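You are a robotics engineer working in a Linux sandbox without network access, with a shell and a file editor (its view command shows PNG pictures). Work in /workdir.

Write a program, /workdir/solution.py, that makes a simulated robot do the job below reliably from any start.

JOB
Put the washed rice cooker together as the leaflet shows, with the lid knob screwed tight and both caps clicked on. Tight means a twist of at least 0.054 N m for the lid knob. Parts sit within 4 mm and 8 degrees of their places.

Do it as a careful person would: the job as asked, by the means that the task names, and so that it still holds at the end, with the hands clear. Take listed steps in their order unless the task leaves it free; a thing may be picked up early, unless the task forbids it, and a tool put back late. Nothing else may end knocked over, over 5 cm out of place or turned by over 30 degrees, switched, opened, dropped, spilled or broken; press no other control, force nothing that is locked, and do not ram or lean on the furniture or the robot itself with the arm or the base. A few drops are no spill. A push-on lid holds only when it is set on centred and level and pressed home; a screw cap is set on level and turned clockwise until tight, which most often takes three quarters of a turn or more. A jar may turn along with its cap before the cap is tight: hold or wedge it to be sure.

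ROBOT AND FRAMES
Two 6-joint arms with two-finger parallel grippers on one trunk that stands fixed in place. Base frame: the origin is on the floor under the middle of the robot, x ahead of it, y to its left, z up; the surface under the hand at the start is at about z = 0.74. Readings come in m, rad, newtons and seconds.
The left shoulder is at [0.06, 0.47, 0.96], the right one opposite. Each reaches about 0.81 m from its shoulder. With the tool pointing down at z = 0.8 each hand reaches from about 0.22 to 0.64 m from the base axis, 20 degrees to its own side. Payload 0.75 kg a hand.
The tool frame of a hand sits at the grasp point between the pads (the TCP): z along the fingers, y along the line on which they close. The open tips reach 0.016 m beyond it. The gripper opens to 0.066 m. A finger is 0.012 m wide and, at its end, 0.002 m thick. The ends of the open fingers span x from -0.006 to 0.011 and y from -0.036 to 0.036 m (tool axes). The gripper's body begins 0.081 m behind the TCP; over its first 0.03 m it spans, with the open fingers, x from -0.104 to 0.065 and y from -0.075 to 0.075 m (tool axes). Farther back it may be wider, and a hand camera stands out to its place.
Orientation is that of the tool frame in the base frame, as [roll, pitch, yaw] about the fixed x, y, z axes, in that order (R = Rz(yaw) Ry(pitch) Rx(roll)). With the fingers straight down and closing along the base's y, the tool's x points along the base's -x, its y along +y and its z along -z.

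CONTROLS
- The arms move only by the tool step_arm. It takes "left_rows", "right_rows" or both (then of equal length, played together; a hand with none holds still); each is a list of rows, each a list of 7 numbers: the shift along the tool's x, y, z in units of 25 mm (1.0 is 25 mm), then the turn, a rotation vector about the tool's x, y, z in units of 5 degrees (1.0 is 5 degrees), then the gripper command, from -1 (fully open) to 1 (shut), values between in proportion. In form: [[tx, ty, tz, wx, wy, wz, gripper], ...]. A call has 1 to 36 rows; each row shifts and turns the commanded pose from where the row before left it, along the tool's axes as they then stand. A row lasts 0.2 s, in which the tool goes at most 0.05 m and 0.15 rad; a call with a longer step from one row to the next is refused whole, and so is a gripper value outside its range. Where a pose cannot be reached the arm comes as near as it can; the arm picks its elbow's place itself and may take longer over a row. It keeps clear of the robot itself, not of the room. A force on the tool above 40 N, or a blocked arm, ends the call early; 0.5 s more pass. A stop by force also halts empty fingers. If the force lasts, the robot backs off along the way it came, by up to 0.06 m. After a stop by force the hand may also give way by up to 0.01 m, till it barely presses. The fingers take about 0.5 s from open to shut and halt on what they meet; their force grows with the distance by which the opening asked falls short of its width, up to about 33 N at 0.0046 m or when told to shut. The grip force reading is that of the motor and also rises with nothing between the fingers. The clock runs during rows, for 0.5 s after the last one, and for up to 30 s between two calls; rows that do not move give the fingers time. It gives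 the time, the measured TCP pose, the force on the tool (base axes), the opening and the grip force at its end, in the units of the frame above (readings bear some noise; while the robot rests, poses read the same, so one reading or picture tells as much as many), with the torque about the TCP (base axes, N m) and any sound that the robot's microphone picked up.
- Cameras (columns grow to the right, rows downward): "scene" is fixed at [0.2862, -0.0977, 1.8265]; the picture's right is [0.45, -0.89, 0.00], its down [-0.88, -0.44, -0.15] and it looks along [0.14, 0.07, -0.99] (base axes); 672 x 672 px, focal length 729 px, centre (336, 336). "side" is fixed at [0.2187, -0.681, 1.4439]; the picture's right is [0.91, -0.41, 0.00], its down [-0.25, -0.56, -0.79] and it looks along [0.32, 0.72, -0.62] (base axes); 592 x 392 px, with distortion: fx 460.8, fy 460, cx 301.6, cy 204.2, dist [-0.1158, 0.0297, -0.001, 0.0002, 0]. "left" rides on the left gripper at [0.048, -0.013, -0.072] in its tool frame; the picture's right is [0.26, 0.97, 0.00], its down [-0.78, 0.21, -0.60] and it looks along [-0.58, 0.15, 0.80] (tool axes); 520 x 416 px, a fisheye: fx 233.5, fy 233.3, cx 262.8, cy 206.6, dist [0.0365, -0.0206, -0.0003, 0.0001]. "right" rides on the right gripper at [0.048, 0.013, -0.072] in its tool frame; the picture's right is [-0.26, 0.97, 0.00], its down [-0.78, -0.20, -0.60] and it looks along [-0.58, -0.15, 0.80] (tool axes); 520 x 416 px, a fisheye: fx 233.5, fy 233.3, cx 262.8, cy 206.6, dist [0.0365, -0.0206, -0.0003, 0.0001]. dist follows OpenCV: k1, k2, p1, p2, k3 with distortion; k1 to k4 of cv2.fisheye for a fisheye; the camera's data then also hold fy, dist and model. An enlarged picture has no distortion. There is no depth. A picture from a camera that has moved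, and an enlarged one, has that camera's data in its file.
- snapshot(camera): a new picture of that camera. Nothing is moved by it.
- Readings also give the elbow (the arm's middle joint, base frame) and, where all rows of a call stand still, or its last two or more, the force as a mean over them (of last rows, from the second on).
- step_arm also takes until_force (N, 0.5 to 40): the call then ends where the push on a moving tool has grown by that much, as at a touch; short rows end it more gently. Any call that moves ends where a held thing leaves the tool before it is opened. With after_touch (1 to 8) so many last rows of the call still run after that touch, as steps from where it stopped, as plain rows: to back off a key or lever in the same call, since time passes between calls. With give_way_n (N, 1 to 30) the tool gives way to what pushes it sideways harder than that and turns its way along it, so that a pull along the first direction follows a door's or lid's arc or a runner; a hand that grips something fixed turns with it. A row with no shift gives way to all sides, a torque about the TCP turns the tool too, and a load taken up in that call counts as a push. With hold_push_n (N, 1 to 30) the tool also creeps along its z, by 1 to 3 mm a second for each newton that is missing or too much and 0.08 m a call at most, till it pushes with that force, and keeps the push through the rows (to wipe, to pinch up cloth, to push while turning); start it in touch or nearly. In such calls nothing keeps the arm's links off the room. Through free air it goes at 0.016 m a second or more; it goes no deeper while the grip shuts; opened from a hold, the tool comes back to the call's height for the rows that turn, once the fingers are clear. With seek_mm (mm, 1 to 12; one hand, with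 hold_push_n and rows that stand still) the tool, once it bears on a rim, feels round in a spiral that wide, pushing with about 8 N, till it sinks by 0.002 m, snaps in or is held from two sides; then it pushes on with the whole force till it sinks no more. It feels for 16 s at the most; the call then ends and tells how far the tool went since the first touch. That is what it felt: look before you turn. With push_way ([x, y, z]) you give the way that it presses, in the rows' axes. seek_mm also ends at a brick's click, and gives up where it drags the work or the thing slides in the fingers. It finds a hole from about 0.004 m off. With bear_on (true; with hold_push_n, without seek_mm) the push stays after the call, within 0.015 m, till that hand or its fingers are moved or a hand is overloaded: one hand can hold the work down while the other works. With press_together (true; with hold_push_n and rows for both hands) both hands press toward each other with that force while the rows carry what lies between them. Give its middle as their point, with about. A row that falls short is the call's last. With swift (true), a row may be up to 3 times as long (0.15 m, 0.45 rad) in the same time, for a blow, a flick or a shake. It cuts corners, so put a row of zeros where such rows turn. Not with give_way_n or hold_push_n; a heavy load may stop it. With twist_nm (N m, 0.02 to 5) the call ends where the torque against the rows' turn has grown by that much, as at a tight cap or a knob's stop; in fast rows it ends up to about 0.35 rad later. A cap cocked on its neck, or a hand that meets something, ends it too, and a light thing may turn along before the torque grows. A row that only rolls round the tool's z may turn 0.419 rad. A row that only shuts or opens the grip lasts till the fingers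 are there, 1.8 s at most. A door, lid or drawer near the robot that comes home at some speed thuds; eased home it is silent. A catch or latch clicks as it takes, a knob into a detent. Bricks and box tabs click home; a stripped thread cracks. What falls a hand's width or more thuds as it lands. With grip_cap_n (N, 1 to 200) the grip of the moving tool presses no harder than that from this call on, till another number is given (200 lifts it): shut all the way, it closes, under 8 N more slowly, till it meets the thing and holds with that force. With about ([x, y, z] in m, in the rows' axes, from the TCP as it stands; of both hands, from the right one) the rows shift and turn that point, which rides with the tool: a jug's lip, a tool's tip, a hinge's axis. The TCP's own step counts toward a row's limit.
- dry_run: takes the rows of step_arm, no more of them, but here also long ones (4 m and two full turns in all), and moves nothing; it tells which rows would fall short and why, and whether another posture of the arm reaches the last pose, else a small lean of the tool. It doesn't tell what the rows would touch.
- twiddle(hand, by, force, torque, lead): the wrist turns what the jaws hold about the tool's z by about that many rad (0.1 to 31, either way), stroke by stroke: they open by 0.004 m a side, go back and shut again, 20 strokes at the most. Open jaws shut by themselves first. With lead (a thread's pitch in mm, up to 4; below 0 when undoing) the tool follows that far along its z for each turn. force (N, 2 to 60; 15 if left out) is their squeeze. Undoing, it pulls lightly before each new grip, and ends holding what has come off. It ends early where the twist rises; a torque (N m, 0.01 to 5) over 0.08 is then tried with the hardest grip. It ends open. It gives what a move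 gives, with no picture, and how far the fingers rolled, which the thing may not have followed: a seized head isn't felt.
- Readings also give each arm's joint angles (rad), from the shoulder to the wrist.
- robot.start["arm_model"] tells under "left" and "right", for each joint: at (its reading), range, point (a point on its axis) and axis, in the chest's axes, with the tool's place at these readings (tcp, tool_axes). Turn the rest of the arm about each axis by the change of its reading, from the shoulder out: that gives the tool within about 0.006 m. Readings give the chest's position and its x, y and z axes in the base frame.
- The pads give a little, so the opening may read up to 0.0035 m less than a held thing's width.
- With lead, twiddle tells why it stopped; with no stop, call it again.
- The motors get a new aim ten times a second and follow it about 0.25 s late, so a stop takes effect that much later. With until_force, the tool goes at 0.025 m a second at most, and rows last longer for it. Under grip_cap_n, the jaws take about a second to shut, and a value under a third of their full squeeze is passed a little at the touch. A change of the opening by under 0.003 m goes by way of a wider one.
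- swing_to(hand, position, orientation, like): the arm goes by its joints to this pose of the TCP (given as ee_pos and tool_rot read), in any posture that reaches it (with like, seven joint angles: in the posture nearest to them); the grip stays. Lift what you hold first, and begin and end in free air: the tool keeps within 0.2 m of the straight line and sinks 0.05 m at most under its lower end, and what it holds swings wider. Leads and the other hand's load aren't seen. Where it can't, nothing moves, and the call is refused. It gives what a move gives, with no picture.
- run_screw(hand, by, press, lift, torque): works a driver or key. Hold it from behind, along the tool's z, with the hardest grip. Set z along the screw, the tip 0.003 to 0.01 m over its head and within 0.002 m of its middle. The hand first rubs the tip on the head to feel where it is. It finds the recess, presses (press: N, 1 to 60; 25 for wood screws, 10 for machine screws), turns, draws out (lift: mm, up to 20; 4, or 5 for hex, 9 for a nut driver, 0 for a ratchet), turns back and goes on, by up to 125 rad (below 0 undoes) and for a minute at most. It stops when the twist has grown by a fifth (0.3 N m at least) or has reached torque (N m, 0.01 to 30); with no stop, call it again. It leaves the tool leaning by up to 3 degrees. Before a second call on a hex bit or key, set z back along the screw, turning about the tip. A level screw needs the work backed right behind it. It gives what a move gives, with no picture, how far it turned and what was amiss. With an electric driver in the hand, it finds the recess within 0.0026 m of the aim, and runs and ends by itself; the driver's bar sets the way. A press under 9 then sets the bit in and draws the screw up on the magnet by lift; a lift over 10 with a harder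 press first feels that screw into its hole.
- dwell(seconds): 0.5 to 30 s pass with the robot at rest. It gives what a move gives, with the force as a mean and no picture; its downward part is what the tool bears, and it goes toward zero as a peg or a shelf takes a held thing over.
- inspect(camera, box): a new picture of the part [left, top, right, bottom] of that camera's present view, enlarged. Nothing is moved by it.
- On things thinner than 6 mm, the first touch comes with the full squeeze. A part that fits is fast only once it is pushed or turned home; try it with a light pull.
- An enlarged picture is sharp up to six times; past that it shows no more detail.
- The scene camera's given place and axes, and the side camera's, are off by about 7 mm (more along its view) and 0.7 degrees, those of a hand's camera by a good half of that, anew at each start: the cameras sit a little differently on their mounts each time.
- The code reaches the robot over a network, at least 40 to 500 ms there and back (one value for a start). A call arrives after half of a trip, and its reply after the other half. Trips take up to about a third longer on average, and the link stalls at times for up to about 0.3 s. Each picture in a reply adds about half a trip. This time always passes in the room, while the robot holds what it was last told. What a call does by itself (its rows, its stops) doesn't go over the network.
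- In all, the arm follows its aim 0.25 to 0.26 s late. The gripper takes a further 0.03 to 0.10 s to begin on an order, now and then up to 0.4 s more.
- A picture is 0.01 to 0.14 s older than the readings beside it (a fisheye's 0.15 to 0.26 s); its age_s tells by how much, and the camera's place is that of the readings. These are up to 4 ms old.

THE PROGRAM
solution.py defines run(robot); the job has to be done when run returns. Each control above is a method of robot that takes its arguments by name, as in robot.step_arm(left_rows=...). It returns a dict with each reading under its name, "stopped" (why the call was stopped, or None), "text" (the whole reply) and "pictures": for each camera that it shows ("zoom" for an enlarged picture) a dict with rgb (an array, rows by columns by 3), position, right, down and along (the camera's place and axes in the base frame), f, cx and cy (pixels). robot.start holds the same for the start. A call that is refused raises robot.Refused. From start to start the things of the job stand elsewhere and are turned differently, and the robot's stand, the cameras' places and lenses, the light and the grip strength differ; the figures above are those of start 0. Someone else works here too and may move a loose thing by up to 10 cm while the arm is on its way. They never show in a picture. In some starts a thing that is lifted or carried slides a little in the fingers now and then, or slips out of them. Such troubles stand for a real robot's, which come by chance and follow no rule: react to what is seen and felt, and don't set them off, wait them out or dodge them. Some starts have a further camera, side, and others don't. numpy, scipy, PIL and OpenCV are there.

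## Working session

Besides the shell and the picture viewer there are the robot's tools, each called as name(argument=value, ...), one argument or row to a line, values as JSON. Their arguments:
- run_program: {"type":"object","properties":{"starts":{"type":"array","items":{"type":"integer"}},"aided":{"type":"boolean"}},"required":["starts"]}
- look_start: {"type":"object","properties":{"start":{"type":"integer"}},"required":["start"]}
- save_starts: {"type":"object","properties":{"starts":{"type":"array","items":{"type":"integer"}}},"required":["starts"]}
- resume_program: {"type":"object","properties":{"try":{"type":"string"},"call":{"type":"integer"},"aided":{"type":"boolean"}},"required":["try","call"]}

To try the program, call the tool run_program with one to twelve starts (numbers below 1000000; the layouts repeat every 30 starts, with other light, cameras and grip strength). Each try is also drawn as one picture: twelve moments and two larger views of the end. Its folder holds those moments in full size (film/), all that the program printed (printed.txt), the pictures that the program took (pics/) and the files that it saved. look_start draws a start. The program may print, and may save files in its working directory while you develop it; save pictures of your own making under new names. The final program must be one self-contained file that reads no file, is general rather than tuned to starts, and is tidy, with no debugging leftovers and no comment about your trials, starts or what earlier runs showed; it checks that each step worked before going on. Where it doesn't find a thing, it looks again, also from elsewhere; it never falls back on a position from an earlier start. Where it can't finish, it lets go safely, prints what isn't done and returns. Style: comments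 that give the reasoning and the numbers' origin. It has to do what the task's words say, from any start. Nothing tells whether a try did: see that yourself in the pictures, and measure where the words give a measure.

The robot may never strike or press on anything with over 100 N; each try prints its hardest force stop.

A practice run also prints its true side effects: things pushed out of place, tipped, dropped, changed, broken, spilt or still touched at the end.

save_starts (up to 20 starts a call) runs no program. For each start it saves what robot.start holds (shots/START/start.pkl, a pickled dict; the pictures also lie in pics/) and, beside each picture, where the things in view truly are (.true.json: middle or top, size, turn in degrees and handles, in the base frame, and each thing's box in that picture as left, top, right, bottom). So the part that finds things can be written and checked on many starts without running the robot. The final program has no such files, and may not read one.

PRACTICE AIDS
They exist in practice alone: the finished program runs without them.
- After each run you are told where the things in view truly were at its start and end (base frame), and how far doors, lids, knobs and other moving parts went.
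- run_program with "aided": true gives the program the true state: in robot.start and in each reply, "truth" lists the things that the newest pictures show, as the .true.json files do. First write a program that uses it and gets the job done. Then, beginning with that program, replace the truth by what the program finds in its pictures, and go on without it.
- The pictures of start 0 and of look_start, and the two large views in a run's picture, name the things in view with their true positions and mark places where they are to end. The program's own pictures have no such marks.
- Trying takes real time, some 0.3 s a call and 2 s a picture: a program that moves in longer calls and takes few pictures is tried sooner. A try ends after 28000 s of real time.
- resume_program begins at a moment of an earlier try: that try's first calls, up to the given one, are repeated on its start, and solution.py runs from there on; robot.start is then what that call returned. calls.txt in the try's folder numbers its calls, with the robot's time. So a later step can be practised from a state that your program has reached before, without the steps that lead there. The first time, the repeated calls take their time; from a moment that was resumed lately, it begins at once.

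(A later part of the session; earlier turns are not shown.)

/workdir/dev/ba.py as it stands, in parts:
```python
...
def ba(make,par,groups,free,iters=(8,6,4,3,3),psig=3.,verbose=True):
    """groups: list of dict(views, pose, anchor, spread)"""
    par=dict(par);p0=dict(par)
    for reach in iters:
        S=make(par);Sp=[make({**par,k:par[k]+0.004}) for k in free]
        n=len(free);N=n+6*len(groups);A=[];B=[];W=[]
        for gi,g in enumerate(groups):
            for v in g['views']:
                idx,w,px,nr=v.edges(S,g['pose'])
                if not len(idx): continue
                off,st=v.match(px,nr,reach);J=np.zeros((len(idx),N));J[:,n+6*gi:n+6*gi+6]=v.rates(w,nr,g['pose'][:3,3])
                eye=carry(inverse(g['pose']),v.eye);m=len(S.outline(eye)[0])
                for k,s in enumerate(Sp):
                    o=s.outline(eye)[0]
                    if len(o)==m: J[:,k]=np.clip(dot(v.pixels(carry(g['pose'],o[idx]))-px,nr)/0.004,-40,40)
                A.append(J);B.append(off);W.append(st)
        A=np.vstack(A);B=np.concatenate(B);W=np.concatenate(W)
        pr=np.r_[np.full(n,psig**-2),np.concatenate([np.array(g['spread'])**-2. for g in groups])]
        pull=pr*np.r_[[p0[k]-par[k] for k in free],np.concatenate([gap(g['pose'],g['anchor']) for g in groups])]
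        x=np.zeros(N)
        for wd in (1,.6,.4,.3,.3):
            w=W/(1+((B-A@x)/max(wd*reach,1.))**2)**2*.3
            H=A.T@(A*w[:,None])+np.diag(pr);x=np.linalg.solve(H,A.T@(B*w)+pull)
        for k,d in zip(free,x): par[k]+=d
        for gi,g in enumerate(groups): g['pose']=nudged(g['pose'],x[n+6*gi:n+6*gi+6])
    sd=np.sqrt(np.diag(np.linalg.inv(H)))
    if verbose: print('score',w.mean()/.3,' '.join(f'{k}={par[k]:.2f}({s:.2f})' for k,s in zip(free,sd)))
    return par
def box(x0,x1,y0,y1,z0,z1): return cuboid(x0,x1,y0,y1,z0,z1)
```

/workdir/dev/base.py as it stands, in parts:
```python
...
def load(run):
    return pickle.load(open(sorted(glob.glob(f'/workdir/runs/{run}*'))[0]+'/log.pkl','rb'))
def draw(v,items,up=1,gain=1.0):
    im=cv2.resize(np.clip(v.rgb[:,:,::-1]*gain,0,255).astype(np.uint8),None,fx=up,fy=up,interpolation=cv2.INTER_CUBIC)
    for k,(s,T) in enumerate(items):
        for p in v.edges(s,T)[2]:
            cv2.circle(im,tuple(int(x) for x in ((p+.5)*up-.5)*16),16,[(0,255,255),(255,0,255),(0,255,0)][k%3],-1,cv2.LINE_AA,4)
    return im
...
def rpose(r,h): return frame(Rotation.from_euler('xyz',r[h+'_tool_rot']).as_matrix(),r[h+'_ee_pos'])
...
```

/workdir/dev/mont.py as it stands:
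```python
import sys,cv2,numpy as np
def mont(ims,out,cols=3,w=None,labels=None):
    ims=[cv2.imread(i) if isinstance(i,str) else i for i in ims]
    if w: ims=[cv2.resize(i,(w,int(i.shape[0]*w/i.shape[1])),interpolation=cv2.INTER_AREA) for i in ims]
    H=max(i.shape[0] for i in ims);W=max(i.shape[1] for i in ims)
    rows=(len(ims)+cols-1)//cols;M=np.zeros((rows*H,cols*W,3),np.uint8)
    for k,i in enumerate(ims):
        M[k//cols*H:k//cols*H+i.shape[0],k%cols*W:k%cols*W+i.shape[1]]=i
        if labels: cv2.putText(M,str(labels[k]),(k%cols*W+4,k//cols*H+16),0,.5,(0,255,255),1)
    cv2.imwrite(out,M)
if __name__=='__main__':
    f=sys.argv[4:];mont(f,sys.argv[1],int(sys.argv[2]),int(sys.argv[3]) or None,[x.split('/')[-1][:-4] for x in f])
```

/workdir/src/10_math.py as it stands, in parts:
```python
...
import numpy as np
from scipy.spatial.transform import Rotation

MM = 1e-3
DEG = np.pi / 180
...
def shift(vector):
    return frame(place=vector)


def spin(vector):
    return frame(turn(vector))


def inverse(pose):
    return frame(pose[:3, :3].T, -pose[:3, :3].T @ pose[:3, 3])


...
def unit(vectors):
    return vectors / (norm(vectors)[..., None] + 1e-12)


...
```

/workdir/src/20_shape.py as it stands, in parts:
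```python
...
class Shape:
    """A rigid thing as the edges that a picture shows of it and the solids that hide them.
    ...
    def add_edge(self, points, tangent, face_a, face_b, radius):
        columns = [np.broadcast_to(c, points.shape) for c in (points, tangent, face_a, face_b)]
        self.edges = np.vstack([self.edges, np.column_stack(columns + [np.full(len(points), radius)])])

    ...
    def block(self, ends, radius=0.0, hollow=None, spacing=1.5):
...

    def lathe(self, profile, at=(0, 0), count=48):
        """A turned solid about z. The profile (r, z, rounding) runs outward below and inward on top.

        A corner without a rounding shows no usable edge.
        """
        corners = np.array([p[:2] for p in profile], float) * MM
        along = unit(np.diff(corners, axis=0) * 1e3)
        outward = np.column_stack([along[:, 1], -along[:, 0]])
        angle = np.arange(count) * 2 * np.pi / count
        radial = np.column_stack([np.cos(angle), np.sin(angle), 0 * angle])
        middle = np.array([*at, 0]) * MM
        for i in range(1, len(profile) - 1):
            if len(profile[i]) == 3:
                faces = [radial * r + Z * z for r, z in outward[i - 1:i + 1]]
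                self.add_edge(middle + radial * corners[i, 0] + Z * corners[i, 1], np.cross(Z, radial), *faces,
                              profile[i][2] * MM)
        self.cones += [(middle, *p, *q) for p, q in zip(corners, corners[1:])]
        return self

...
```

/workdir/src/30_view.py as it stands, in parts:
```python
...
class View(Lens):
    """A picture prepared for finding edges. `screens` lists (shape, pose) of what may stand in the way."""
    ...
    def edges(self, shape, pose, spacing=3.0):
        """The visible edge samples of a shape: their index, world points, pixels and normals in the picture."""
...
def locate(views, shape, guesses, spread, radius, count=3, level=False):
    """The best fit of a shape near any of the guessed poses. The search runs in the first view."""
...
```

View /workdir/v/a.png

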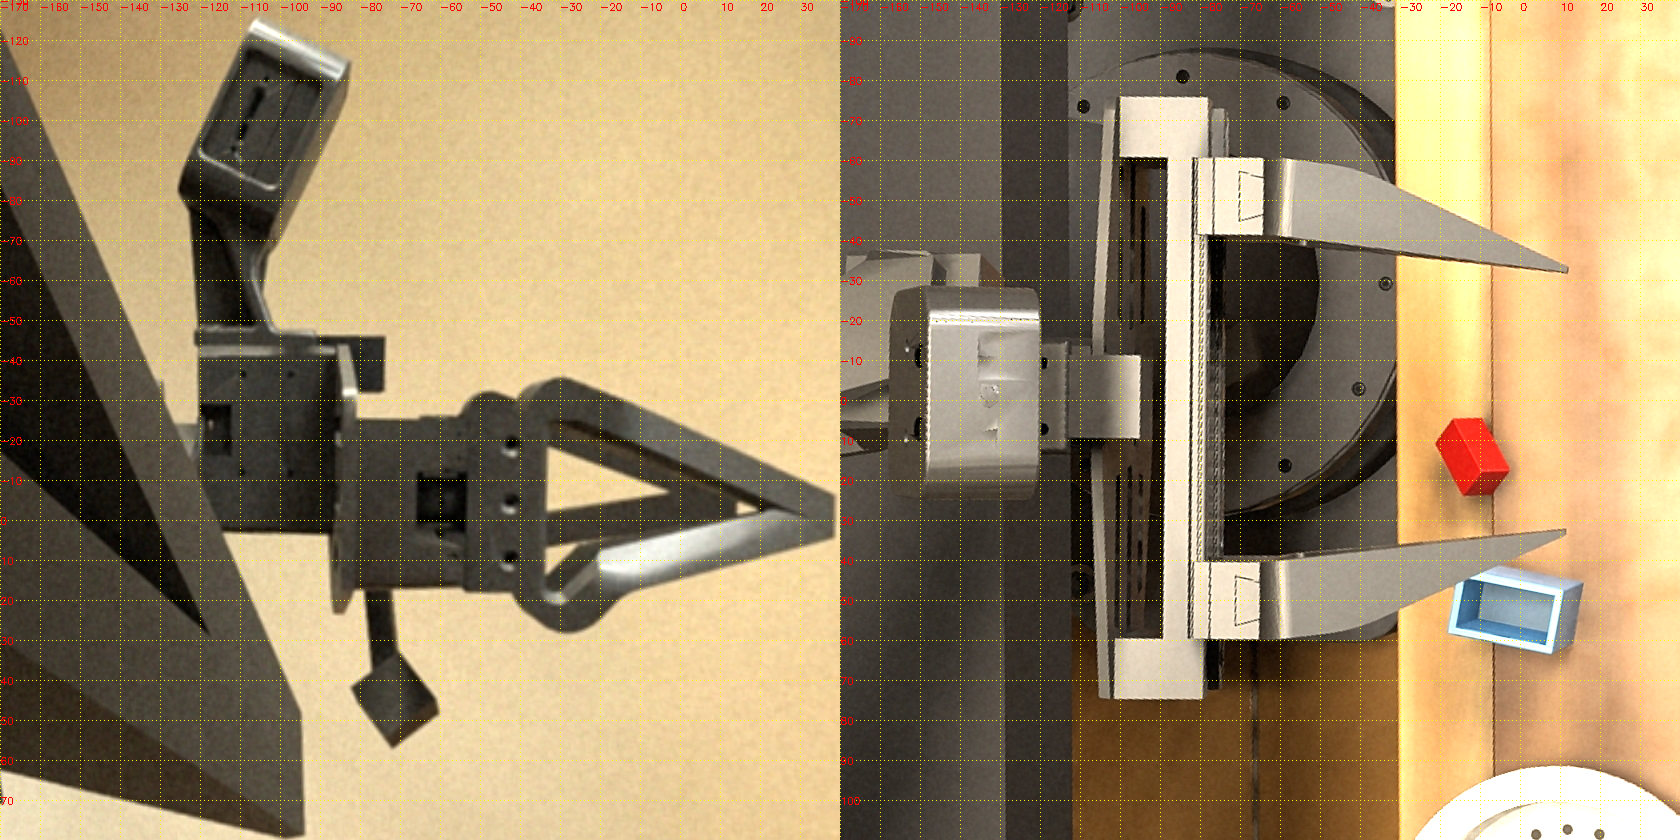

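```bash
cd /workdir; python3 - <<'EOF'
s=open('dev/ba.py').read()
s=s.replace("""        S=make(par);Sp=[make({**par,k:par[k]+0.004}) for k in free]
""","""        cache={}
        def get(key):
            if key not in cache:
                a=() if key is None else (key,)
                cache[key]=make(par,*a),[make({**par,k:par[k]+0.004},*a) for k in free]
            return cache[key]
""").replace("""                idx,w,px,nr=v.edges(S""","""                S,Sp=get(getattr(v,'key',None))
                idx,w,px,nr=v.edges(S""")
open('dev/ba.py','w').write(s)
EOF
cat > t4.py <<'EOF'
import sys;sys.path.insert(0,'dev')
from ba import *
from types import SimpleNamespace as NS
st,log=load('007')
P={e[7]:e for e in log if e[0]=='pic'}
def make(p,w):
    p=NS(**p);s=Shape()
    for sg in (-1,1):
        r=lambda x0,x1,y0,y1,z:[(x0,sg*(w/2+y0),z),(x1,sg*(w/2+y0),z),(x1,sg*(w/2+y1),z),(x0,sg*(w/2+y1),z)]
        s.block([r(p.xb0,p.xb1,p.yi,p.yo,-40),r(p.xt0,p.xt1,p.y0,p.y0+p.t,16)],0,spacing=1)
    s.edges=s.edges[s.edges[:,2]>-.024]
    return s
par=dict(xb0=-23,xb1=25,yi=6.5,yo=26,xt0=-2.5,xt1=7.5,y0=-.5,t=1.3)
G=[]
for h,ids in [('left',(7,11,15)),('right',(24,28,32))]:
    vs=[]
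    for i in ids:
        v=View(P[i][3]);v.pose=inverse(rpose(P[i][4],h))@v.pose;v.key=P[i][4][h+'_width']*1e3;vs.append(v)
    f=locate(vs[1:2],make(par,vs[1].key),[np.eye(4)],[.004]*3+[.01]*3,.008)
    G.append(dict(views=vs,pose=f.pose,anchor=np.eye(4),spread=[.004]*3+[.008]*3))
for i in (62,56,42,61,55):
    v=View(P[i][3]);v.key=66;T=rpose(P[i][4],'left');sp=[.01]*3+[.05]*3
    f=locate([v],make(par,66),[T],sp,.04);G.append(dict(views=[v],pose=f.pose,anchor=T,spread=sp))
par=ba(make,par,G,list(par),(20,20,14,10,8,6,4,3,3),psig=3)
for g in G: print(gap(g['anchor'],g['pose'])*[1e3,1e3,1e3,57,57,57])
ims=[draw(v,[(make(par,v.key),g['pose'])],gain=2) for g in G for v in g['views']]
mont([ims[i] for i in (0,2,3,5,6,7,8,9)],'v/a.png',4,420)
EOF
python3 t4.py
```

```text
score 0.4072816274413849 xb0=-19.89(1.30) xb1=23.75(1.30) yi=4.23(0.11) yo=23.99(0.34) xt0=-3.47(1.29) xt1=6.59(1.29) y0=0.19(0.07) t=-0.16(0.24)
[ 0.28  2.35  3.17 -0.37 -0.4   0.91]
[ 0.78 -1.14  1.7   0.24 -0.11 -1.35]
[13.85  3.13  0.91 -2.73  4.25 -1.93]
[13.37  9.04  0.99  6.62  2.93 -3.6 ]
[12.78  3.31 -0.51 -0.61  5.72 -4.1 ]
[-2.57  0.2  -0.17  0.45  1.78  1.  ]
[-5.91 -2.38 -3.65  1.12  1.64 -0.68]
```

View /workdir/v/a.png

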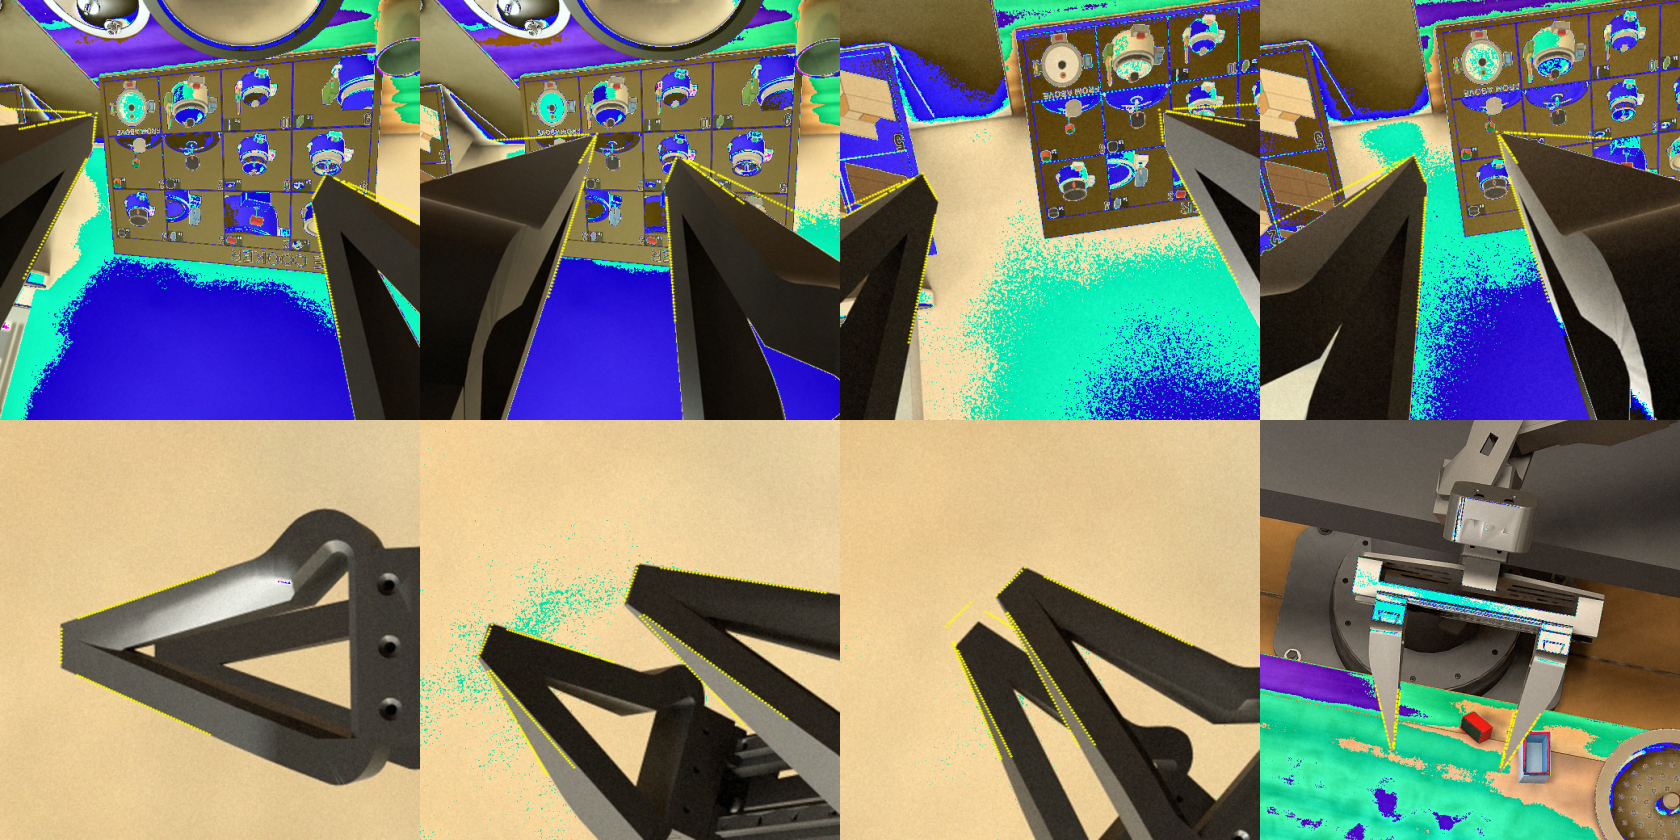

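```bash
cd /workdir; sed -i 's/v.rgb\[:,:,::-1\]\*gain/v.rgb[:,:,::-1]*float(gain)/' dev/base.py; python3 - <<'EOF'
s=open('t4.py').read()
s=s.replace("r=lambda x0,x1,y0,y1,z:[(x0,sg*(w/2+y0),z),(x1,sg*(w/2+y0),z),(x1,sg*(w/2+y1),z),(x0,sg*(w/2+y1),z)]","r=lambda x0,x1,y0,y1,z,a,b:[(x0,sg*(w/2+y0),z),(x1,sg*(w/2+y0),z),(x1-b,sg*(w/2+y1),z),(x0+a,sg*(w/2+y1),z)]")
s=s.replace("p.yo,-40)","p.yo,-40,p.a,p.b)").replace("p.y0+p.t,16)","p.y0+p.t,16,0,0)").replace("t=1.3)","t=1.3,a=1,b=9)").replace("yo=26","yo=25").replace("(62,56,42,61,55)","(62,56,61,55)").replace("mont([ims[i] for i in (0,2,3,5,6,7,8,9)],'v/a.png',4,420)","mont([ims[i] for i in (0,2,3,5,6,7,8,9)],'v/a.png',4,400)")
open('t4.py','w').write(s)
EOF
python3 t4.py
```

```text
score 0.5122637349837182 xb0=-22.97(1.31) xb1=26.01(1.30) yi=6.41(0.12) yo=26.80(0.36) xt0=-2.37(1.30) xt1=7.33(1.30) y0=-0.15(0.07) t=1.35(0.15) a=-1.20(0.22) b=8.50(0.22)
[-0.3   1.93  1.12 -0.62 -0.01  0.43]
[-0.07 -0.87  0.53  0.63  0.04 -0.65]
[ 9.39 -4.96  3.89  1.28 -0.21 -0.37]
[ 9.09 -3.19  1.7   1.37  0.3  -1.64]
[ -6.73   0.13 -10.2    0.68  -2.04   0.27]
[ -9.66  -0.21 -11.88  -0.84   1.24   0.79]
```

View /workdir/v/a.png

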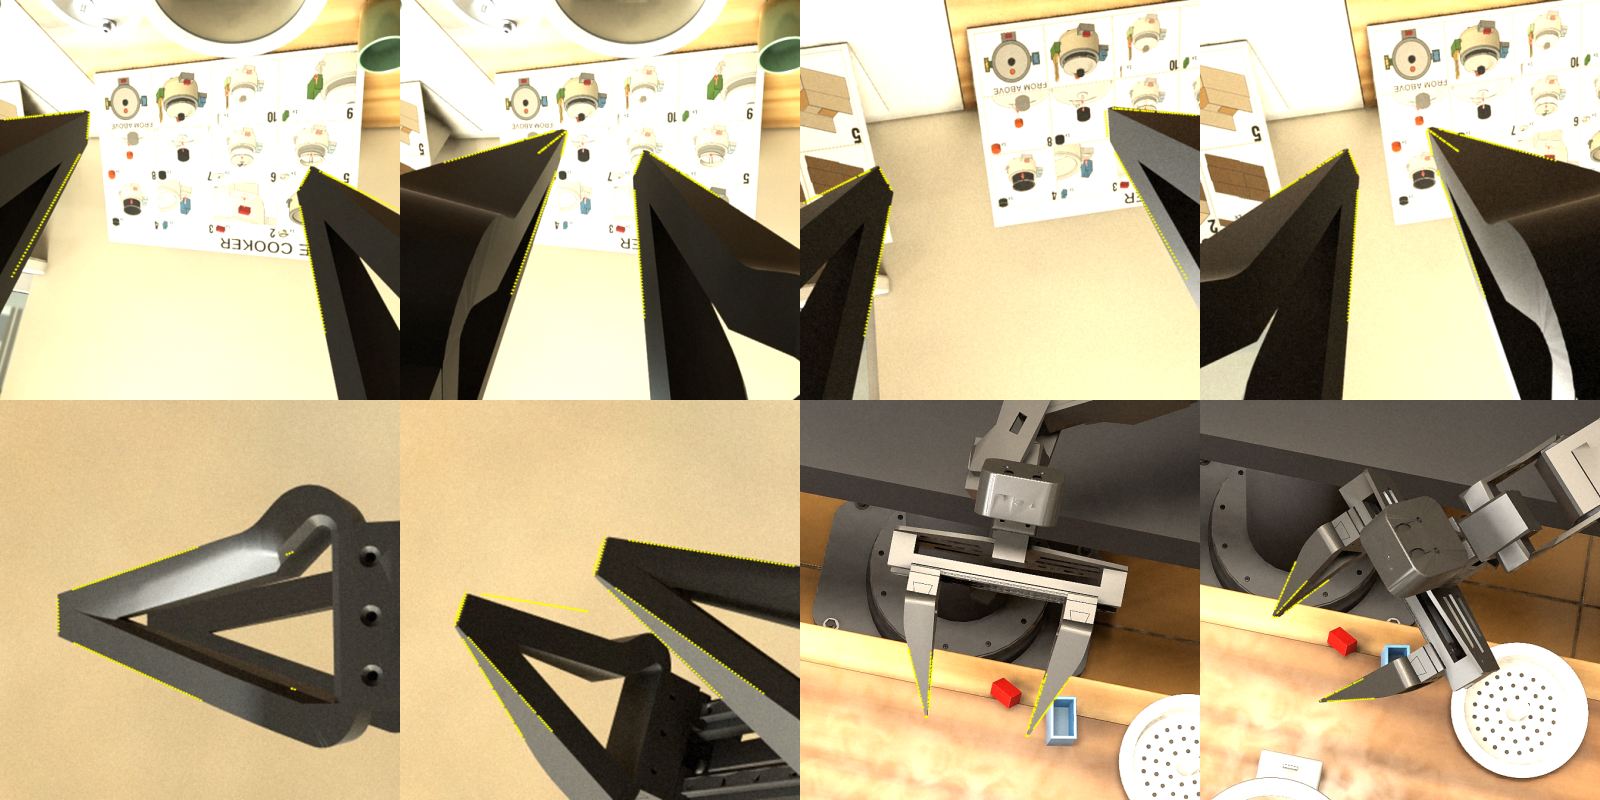

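```bash
cd /workdir; cat > t4.py <<'EOF'
import sys;sys.path.insert(0,'dev')
from ba import *
from types import SimpleNamespace as NS
st,log=load('007')
P={e[7]:e for e in log if e[0]=='pic'}
def make(p,w):
    p=NS(**p);s=Shape()
    for sg in (-1,1):
        for a,b,n in [((p.xt0,p.y0,16),(p.xb0,p.yi,-40),50),((p.xt0,p.y0,16),(p.xt1,p.y0,16),14),((p.xt1,p.y0+p.t,16),(p.xo,p.yo,-20),40)]:
            a,b=((np.array(q)+[0,w/2,0])*[1,sg,1]*MM for q in (a,b))
            s.add_edge(a+np.linspace(.05,.95,n)[:,None]*(b-a),unit(b-a),-Z,-Z,0)
    return s
par=dict(xb0=-23,xo=16,yi=6.5,yo=16,xt0=-2.4,xt1=7.4,y0=0,t=1.3)
G=[]
for h,ids in [('left',(7,11,15,6,10,14)),('right',(24,28,32,23,27,31))]:
    vs=[]
    for i in ids:
        v=View(P[i][3]);v.pose=inverse(rpose(P[i][4],h))@v.pose;v.key=P[i][4][h+'_width']*1e3;vs.append(v)
    f=locate(vs[1:2],make(par,vs[1].key),[np.eye(4)],[.004]*3+[.01]*3,.008)
    G.append(dict(views=vs,pose=f.pose,anchor=np.eye(4),spread=[.004]*3+[.004]*3))
par=ba(make,par,G,[k for k in par if k!='xt0'],(20,20,14,10,8,6,4,3,3),psig=3)
for g in G: print(gap(g['anchor'],g['pose'])*[1e3,1e3,1e3,57,57,57])
ims=[draw(v,[(make(par,v.key),g['pose'])],gain=1.5) for g in G for v in g['views']]
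mont([ims[i] for i in (0,2,6,8)],'v/a.png',4,420)
S=make(par,66);R=[]
for s in range(40):
    d=pickle.load(open(f'shots/{s}/start.pkl','rb'))
    for h in ('left','right'):
        v=View(d['pictures'][h]);v.pose=inverse(rpose(d,h))@v.pose
        f=locate([v],S,[np.eye(4)],[.004]*3+[.006]*3,.008);R.append([*gap(np.eye(4),f.pose)*[1e3,1e3,1e3,57,57,57],f.score])
R=np.array(R)
for k in (0,1): print(np.median(R[k::2],0),R[k::2].std(0))
EOF
python3 t4.py
```

```text
score 0.6405955039566464 xb0=-22.11(0.45) xo=14.59(0.26) yi=5.49(0.11) yo=17.79(0.45) xt1=7.31(0.22) y0=0.04(0.07) t=1.92(0.45)
[-0.89  2.2   1.7  -0.15 -0.11  0.06]
[-0.25 -0.91 -0.03 -0.1   0.1  -0.51]
[ 0.6  -0.38  0.23 -0.04  0.03  0.05  0.76] [2.88 2.56 4.03 0.15 0.12 0.18 0.05]
[ 2.18 -0.23  0.02  0.01  0.06 -0.18  0.82] [3.63 2.18 3.98 0.18 0.11 0.3  0.06]
```

View /workdir/v/a.png

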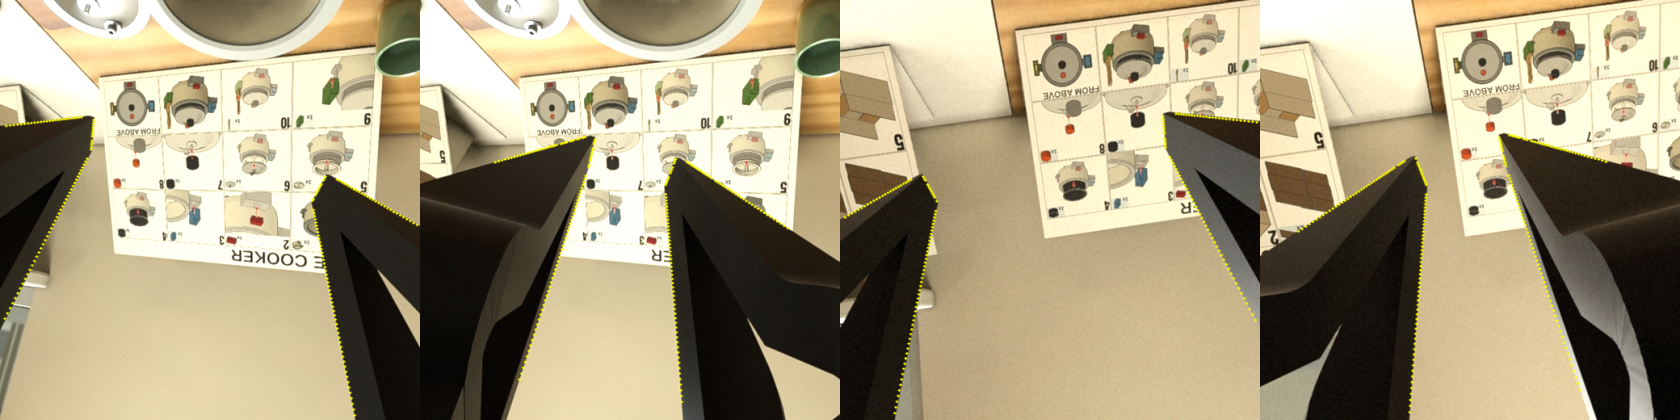

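```bash
cd /workdir; python3 - <<'EOF'
s=open('src/20_shape.py').read()
s=s.replace('''    def lathe(self''','''    def hull(self, points):
        """A solid that only hides things."""
        self.blocks.append((ConvexHull(np.array(points, float) * MM).equations * [1, 1, 1, -1], None))
        return self

    def lathe(self''')
open('src/20_shape.py','w').write(s)
s=open('src/10_math.py').read()
s=s.replace("from scipy.spatial.transform","from scipy.spatial import ConvexHull\nfrom scipy.spatial.transform")
open('src/10_math.py','w').write(s)
EOF
cat >> dev/base.py <<'EOF'
def fingers(w):
    s=Shape();w=w*500
    for sg in (-1,1):
        for pts in ([(-3.4,-.7,17),(8.3,-.7,17),(8.3,3,17),(-3.4,3,17),(-23,4.7,-40),(-24,27,-40),(20,29.5,-40),(22,4.7,-40)],
                    [(-17,3,-22),(19,3,-22),(19,21,-22),(31,5,-38),(31,29,-38),(32,6,-52),(32,30,-52),(-29,5,-52),(-29,30,-52),(-20,7,-85),(20,7,-85),(-20,30,-85),(20,30,-85)]):
            s.hull([(x,sg*(w+y),z) for x,y,z in pts])
    return s
def hview(e):
    v=View(e[3])
    if e[1] in('left','right'): v.screens=[(fingers(e[4][e[1]+'_width']),rpose(e[4],e[1]))]
    return v
EOF
cat > t5.py <<'EOF'
import sys;sys.path.insert(0,'dev')
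from ba import *
from types import SimpleNamespace as NS
st,log=load('006')
P={e[7]:e for e in log if e[0]=='pic'}
def tr(n):
    t=[t for t in st['truth'] if t['name']==n][0];return t
def pot(p):
    p=NS(**p);return Shape().lathe([(0,0),(p.r,0,2),(p.r,p.z),(p.R,p.z,0),(p.R,78,0),(p.ri,78,0),(p.ri,p.zf),(0,p.zf)],count=140)
def basket(p):
    p=NS(**p);return Shape().lathe([(0,0),(p.r,0),(p.r,p.z0),(66,p.z0,0),(66,p.z,0),(p.ri,p.z,0),(p.ri,p.zf),(p.rp,p.zf),(p.rp,36,.8),(0,36)],count=140)
def lid(p):
    p=NS(**p);s=Shape().lathe([(0,0),(55,0),(55,p.z0),(67,p.z0,0),(67,p.z,0),(p.ri,p.z,0),(p.rb,p.zb0),(p.rb,p.zb,0),(0,p.zb)],count=140)
    s.lathe([(p.rs,p.zb-1),(p.rs,38,0.3),(0,38)],count=20)
    s.lathe([(p.rv,p.zv0),(p.rv,p.zv,0),(p.rn,p.zv),(p.rn,p.zn,0.3),(p.rh,p.zn,0),(p.rh,p.zn-5)],at=(p.xv,0),count=30)
    return s
def holder(p):
    p=NS(**p);s=Shape().block(box(-28,28,-p.w,0,0,42),.4,hollow=box(-28+p.t,28-p.t,-p.w+p.t,-p.t,p.f,42),spacing=1)
    return s.block(box(-p.sx,p.sx,0,p.sy,p.z0,p.z1),.4,hollow=box(-p.hx,p.hx,0.01,p.hy,p.z0,p.z1),spacing=1)
def cup(p):
    p=NS(**p);return Shape().block(box(-20,20,-p.w,p.w,0,p.h),.4,hollow=box(-20+p.t,20-p.t,-p.w+p.t,p.w-p.t,p.f,p.h),spacing=1)
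def cap(p):
    p=NS(**p);return Shape().block(box(-p.w,p.w,-13,13,0,p.h),.7,hollow=box(-p.a,p.a,-p.b,p.b,0,10),spacing=.7)
def knob(p):
    p=NS(**p);return Shape().lathe([(p.h,10),(p.h,0,0),(16,0,p.r0),(16,p.z,p.r1),(0,p.z)],count=70)
def paddle(p):
    p=NS(**p);s=Shape()
    s.block([[(x,d,z) for x,z in [(-p.w,0),(p.w,0),(p.w,p.z1),(p.h,p.z2),(-p.h,p.z2),(-p.w,p.z1)]] for d in (-p.t,p.t)],2)
    s.block(box(-p.h,p.h,-p.u,p.u,p.z2-3,145),3)
    return s
rz=lambda d:spin(Z*d*DEG)
J={'pot':(pot,dict(r=62,z=75,R=66,ri=59.5,zf=3),shift([.536,.279,.75]),[(3,),(4,),(82,81),(87,86)]),
'basket':(basket,dict(r=58,z0=19,z=22,ri=55,zf=2,rp=7),shift([.369,.279,.75]),[(5,),(72,71),(77,76)]),
'lid':(lid,dict(z0=6,z=9,ri=55,rb=12,zb0=25,zb=27,rs=2.8,rv=10,zv0=16,zv=27,rn=5,zn=35,rh=2.5,xv=34),shift([.623,-.178,.768])@spin(Y*11*DEG)@rz(183)@shift([0,0,-.019]),[(7,),(8,),(133,132),(138,137)]),
'holder':(holder,dict(w=20,t=2.5,f=3,sx=12,sy=8,z0=0,z1=30,hx=9.3,hy=5.2),shift([.337,-.057,.75])@rz(102)@shift([0,.006,0]),[(11,),(113,112),(118,117),(123,122)]),
'cup':(cup,dict(w=12,h=38,t=2.5,f=3),shift([.352,.161,.75])@rz(126),[(9,),(62,61),(67,66)]),
'cap':(cap,dict(w=7.5,h=14.5,a=1.5,b=7.5),shift([.265,.226,.7475])@rz(-19)@spin(-Y*90*DEG)@shift([0,0,-.00725]),[(19,),(32,),(37,),(42,)]),
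'knob':(knob,dict(h=3.3,r0=1,r1=3,z=22),shift([.262,.022,.756])@rz(-90)@spin(Y*90*DEG)@shift([0,0,-.011]),[(15,),(47,),(52,),(57,)]),
'paddle':(paddle,dict(w=23,z1=45,z2=65,h=11,t=3.5,u=4.5),shift([.356,-.222,.752]),[(14,),(143,142),(148,147)]),
}
out=[]
for n in sys.argv[1:]:
    make,par,T,gs=J[n];G=[]
    for ids in gs:
        vs=[hview(P[i]) for i in ids];hand=P[ids[0]][1] in('left','right');sp=np.array([.012]*3+[.04 if hand or n in('lid','knob','cap') else .012]*3)
        f=locate(vs[:1],make(par),[T],sp,.03,count=5);G.append(dict(views=vs[:1],pose=f.pose,anchor=T,spread=sp))
    print(n,end=' ');par=ba(make,par,G,list(par),(20,20,14,14,10,8,6,4,3,3),psig=3)
    out+=[draw(g['views'][0],[(make(par),g['pose'])],gain=1.3) for g in G]
mont(out,'v/a.png',4,450)
EOF
python3 t5.py pot basket lid paddle
```

```text
pot score 0.6425764921508356 r=61.00(0.34) z=77.92(0.19) R=65.64(0.29) ri=58.24(0.26) zf=3.00(3.00)
basket score 0.6063972169382066 r=58.00(3.00) z0=28.96(0.26) z=28.71(0.23) ri=53.47(0.05) zf=2.00(3.00) rp=8.10(0.08)
lid score 0.46312900734469775 z0=9.59(0.51) z=9.64(0.49) ri=53.90(0.06) rb=12.66(0.07) zb0=25.00(3.00) zb=24.89(0.52) rs=1.44(0.15) rv=5.99(0.09) zv0=16.00(3.00) zv=29.16(0.68) rn=-1.83(0.41) zn=30.35(0.88) rh=4.99(0.34) xv=36.82(0.37)
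paddle score 0.2788168312419615 w=28.37(0.41) z1=40.75(1.39) z2=57.23(1.18) h=8.52(0.23) t=5.80(0.17) u=4.72(0.14)
```

View /workdir/v/a.png

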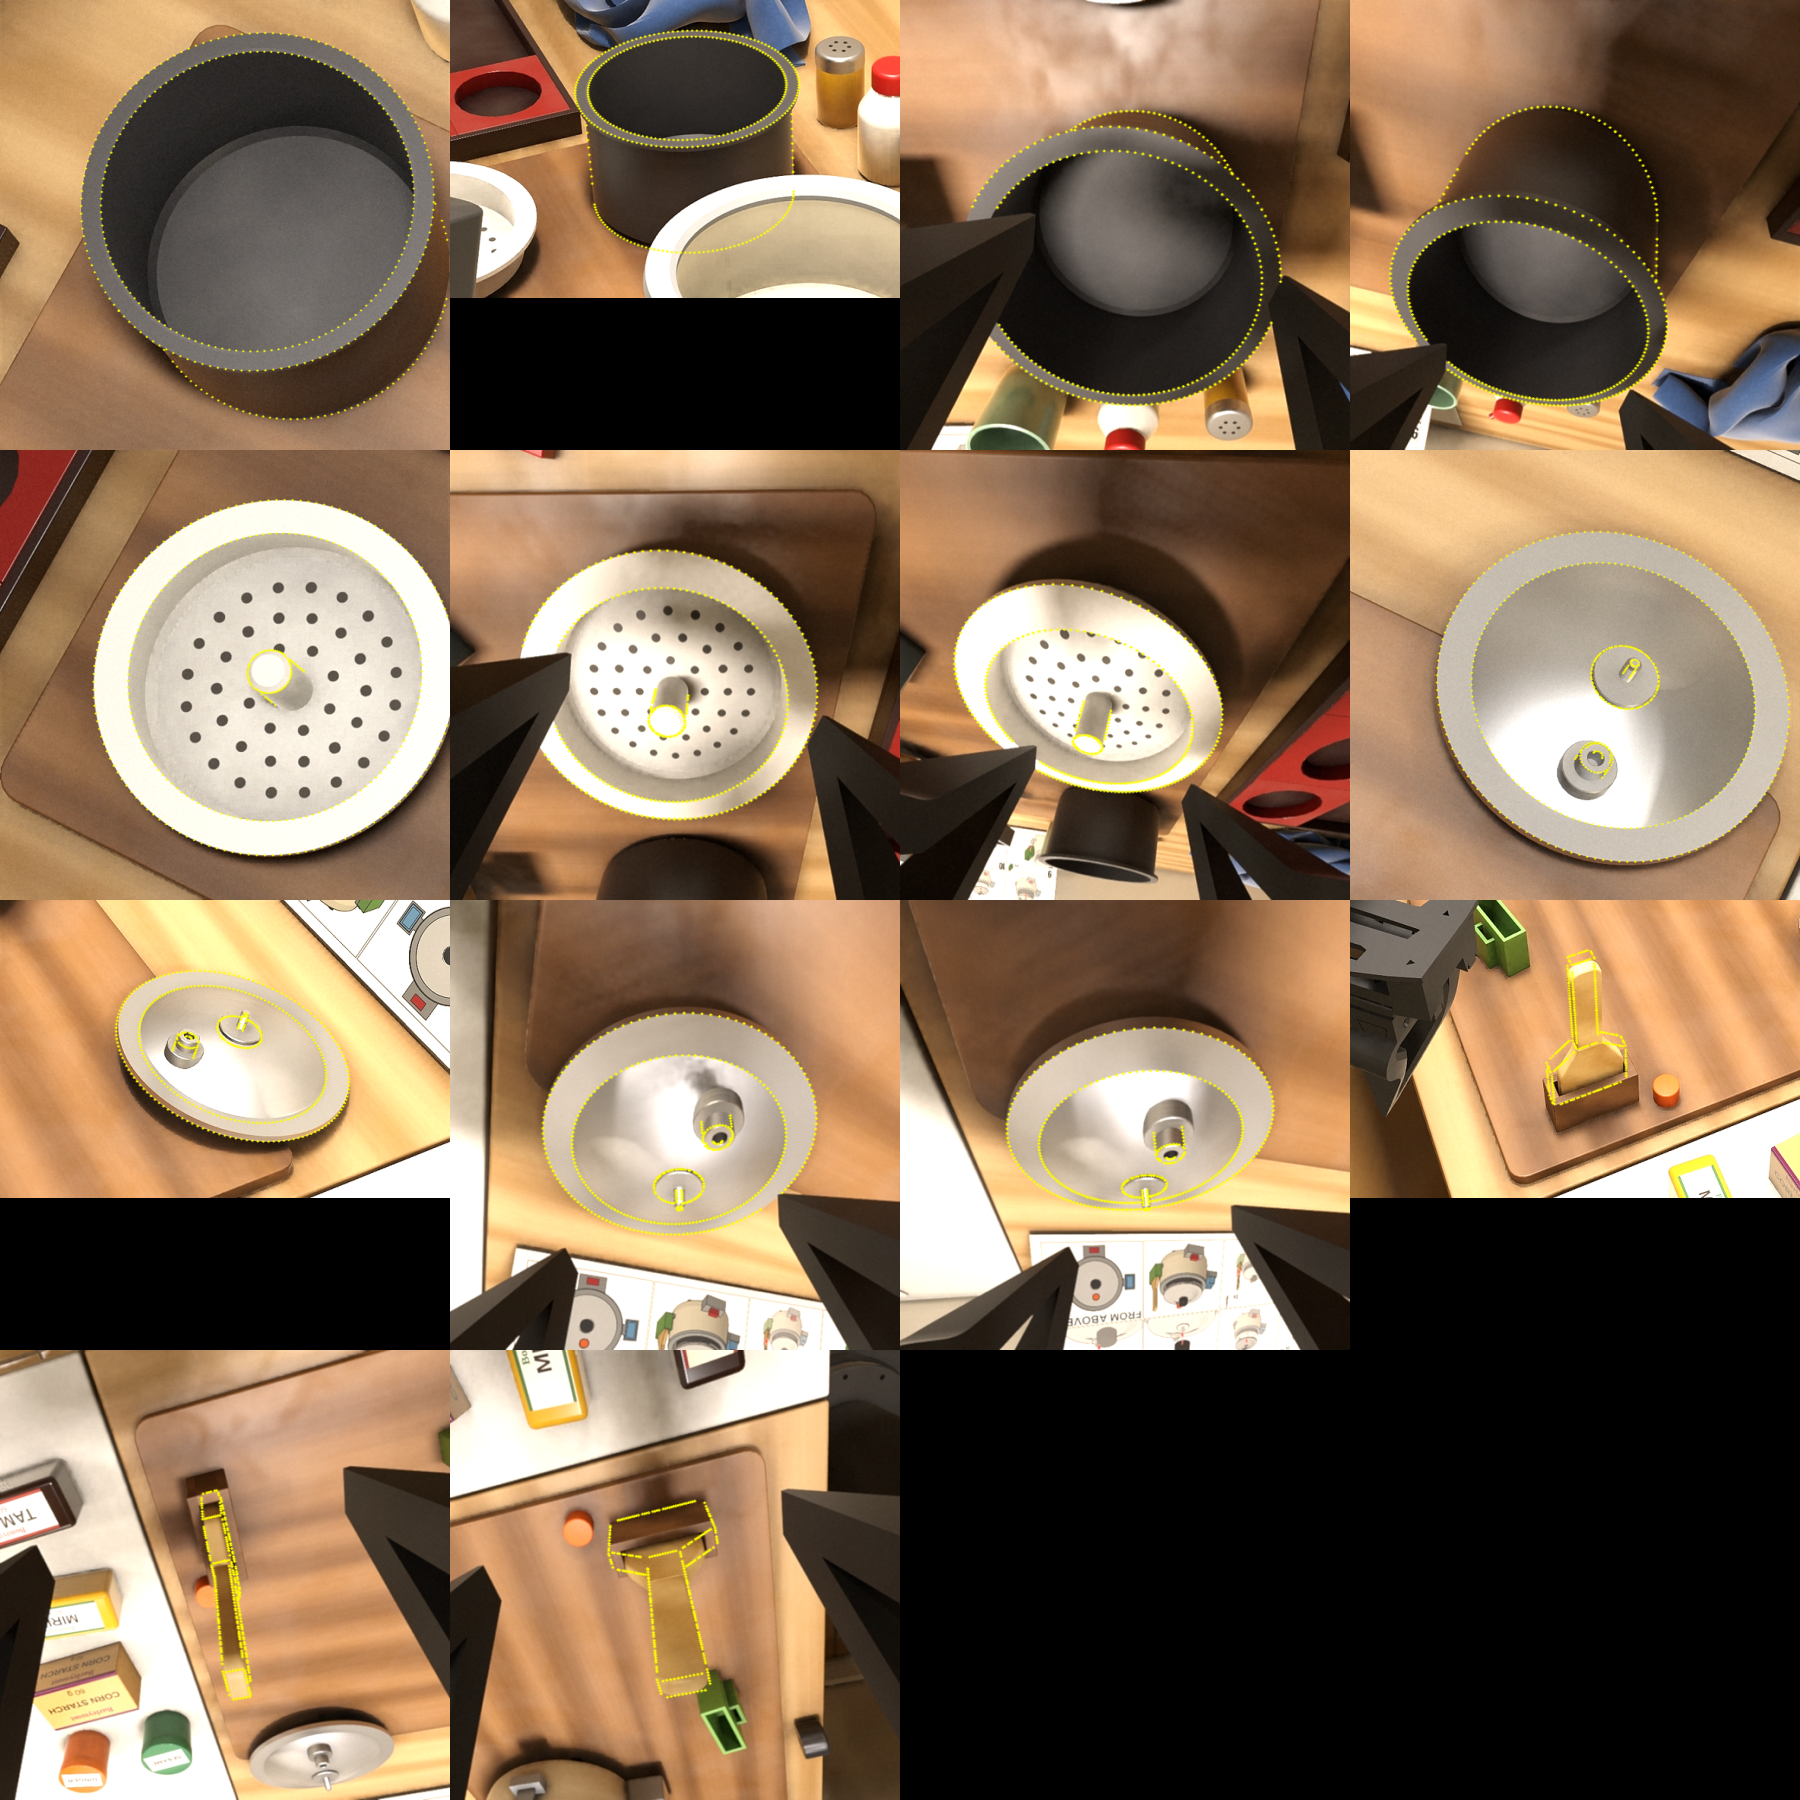

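```bash
cd /workdir; sed -i "s#mont(out,'v/a.png',4,450)#mont(out,'v/a.png',5,330)#" t5.py; python3 t5.py holder cup cap knob
```

```text
holder score 0.555120158145561 w=19.91(0.04) t=2.97(0.03) f=4.20(0.30) sx=11.58(0.07) sy=7.96(0.06) z0=0.32(0.50) z1=29.99(0.15) hx=8.68(0.09) hy=4.88(0.08)
cup score 0.5218456517258919 w=12.05(0.03) h=39.66(0.38) t=3.10(0.03) f=4.42(0.42)
cap score 0.6389029954152495 w=8.49(0.24) h=14.60(0.04) a=2.07(0.29) b=8.04(0.19)
knob score 0.20000536616728823 h=8.24(0.22) r0=-0.23(0.42) r1=0.10(0.80) z=21.94(0.29)
```

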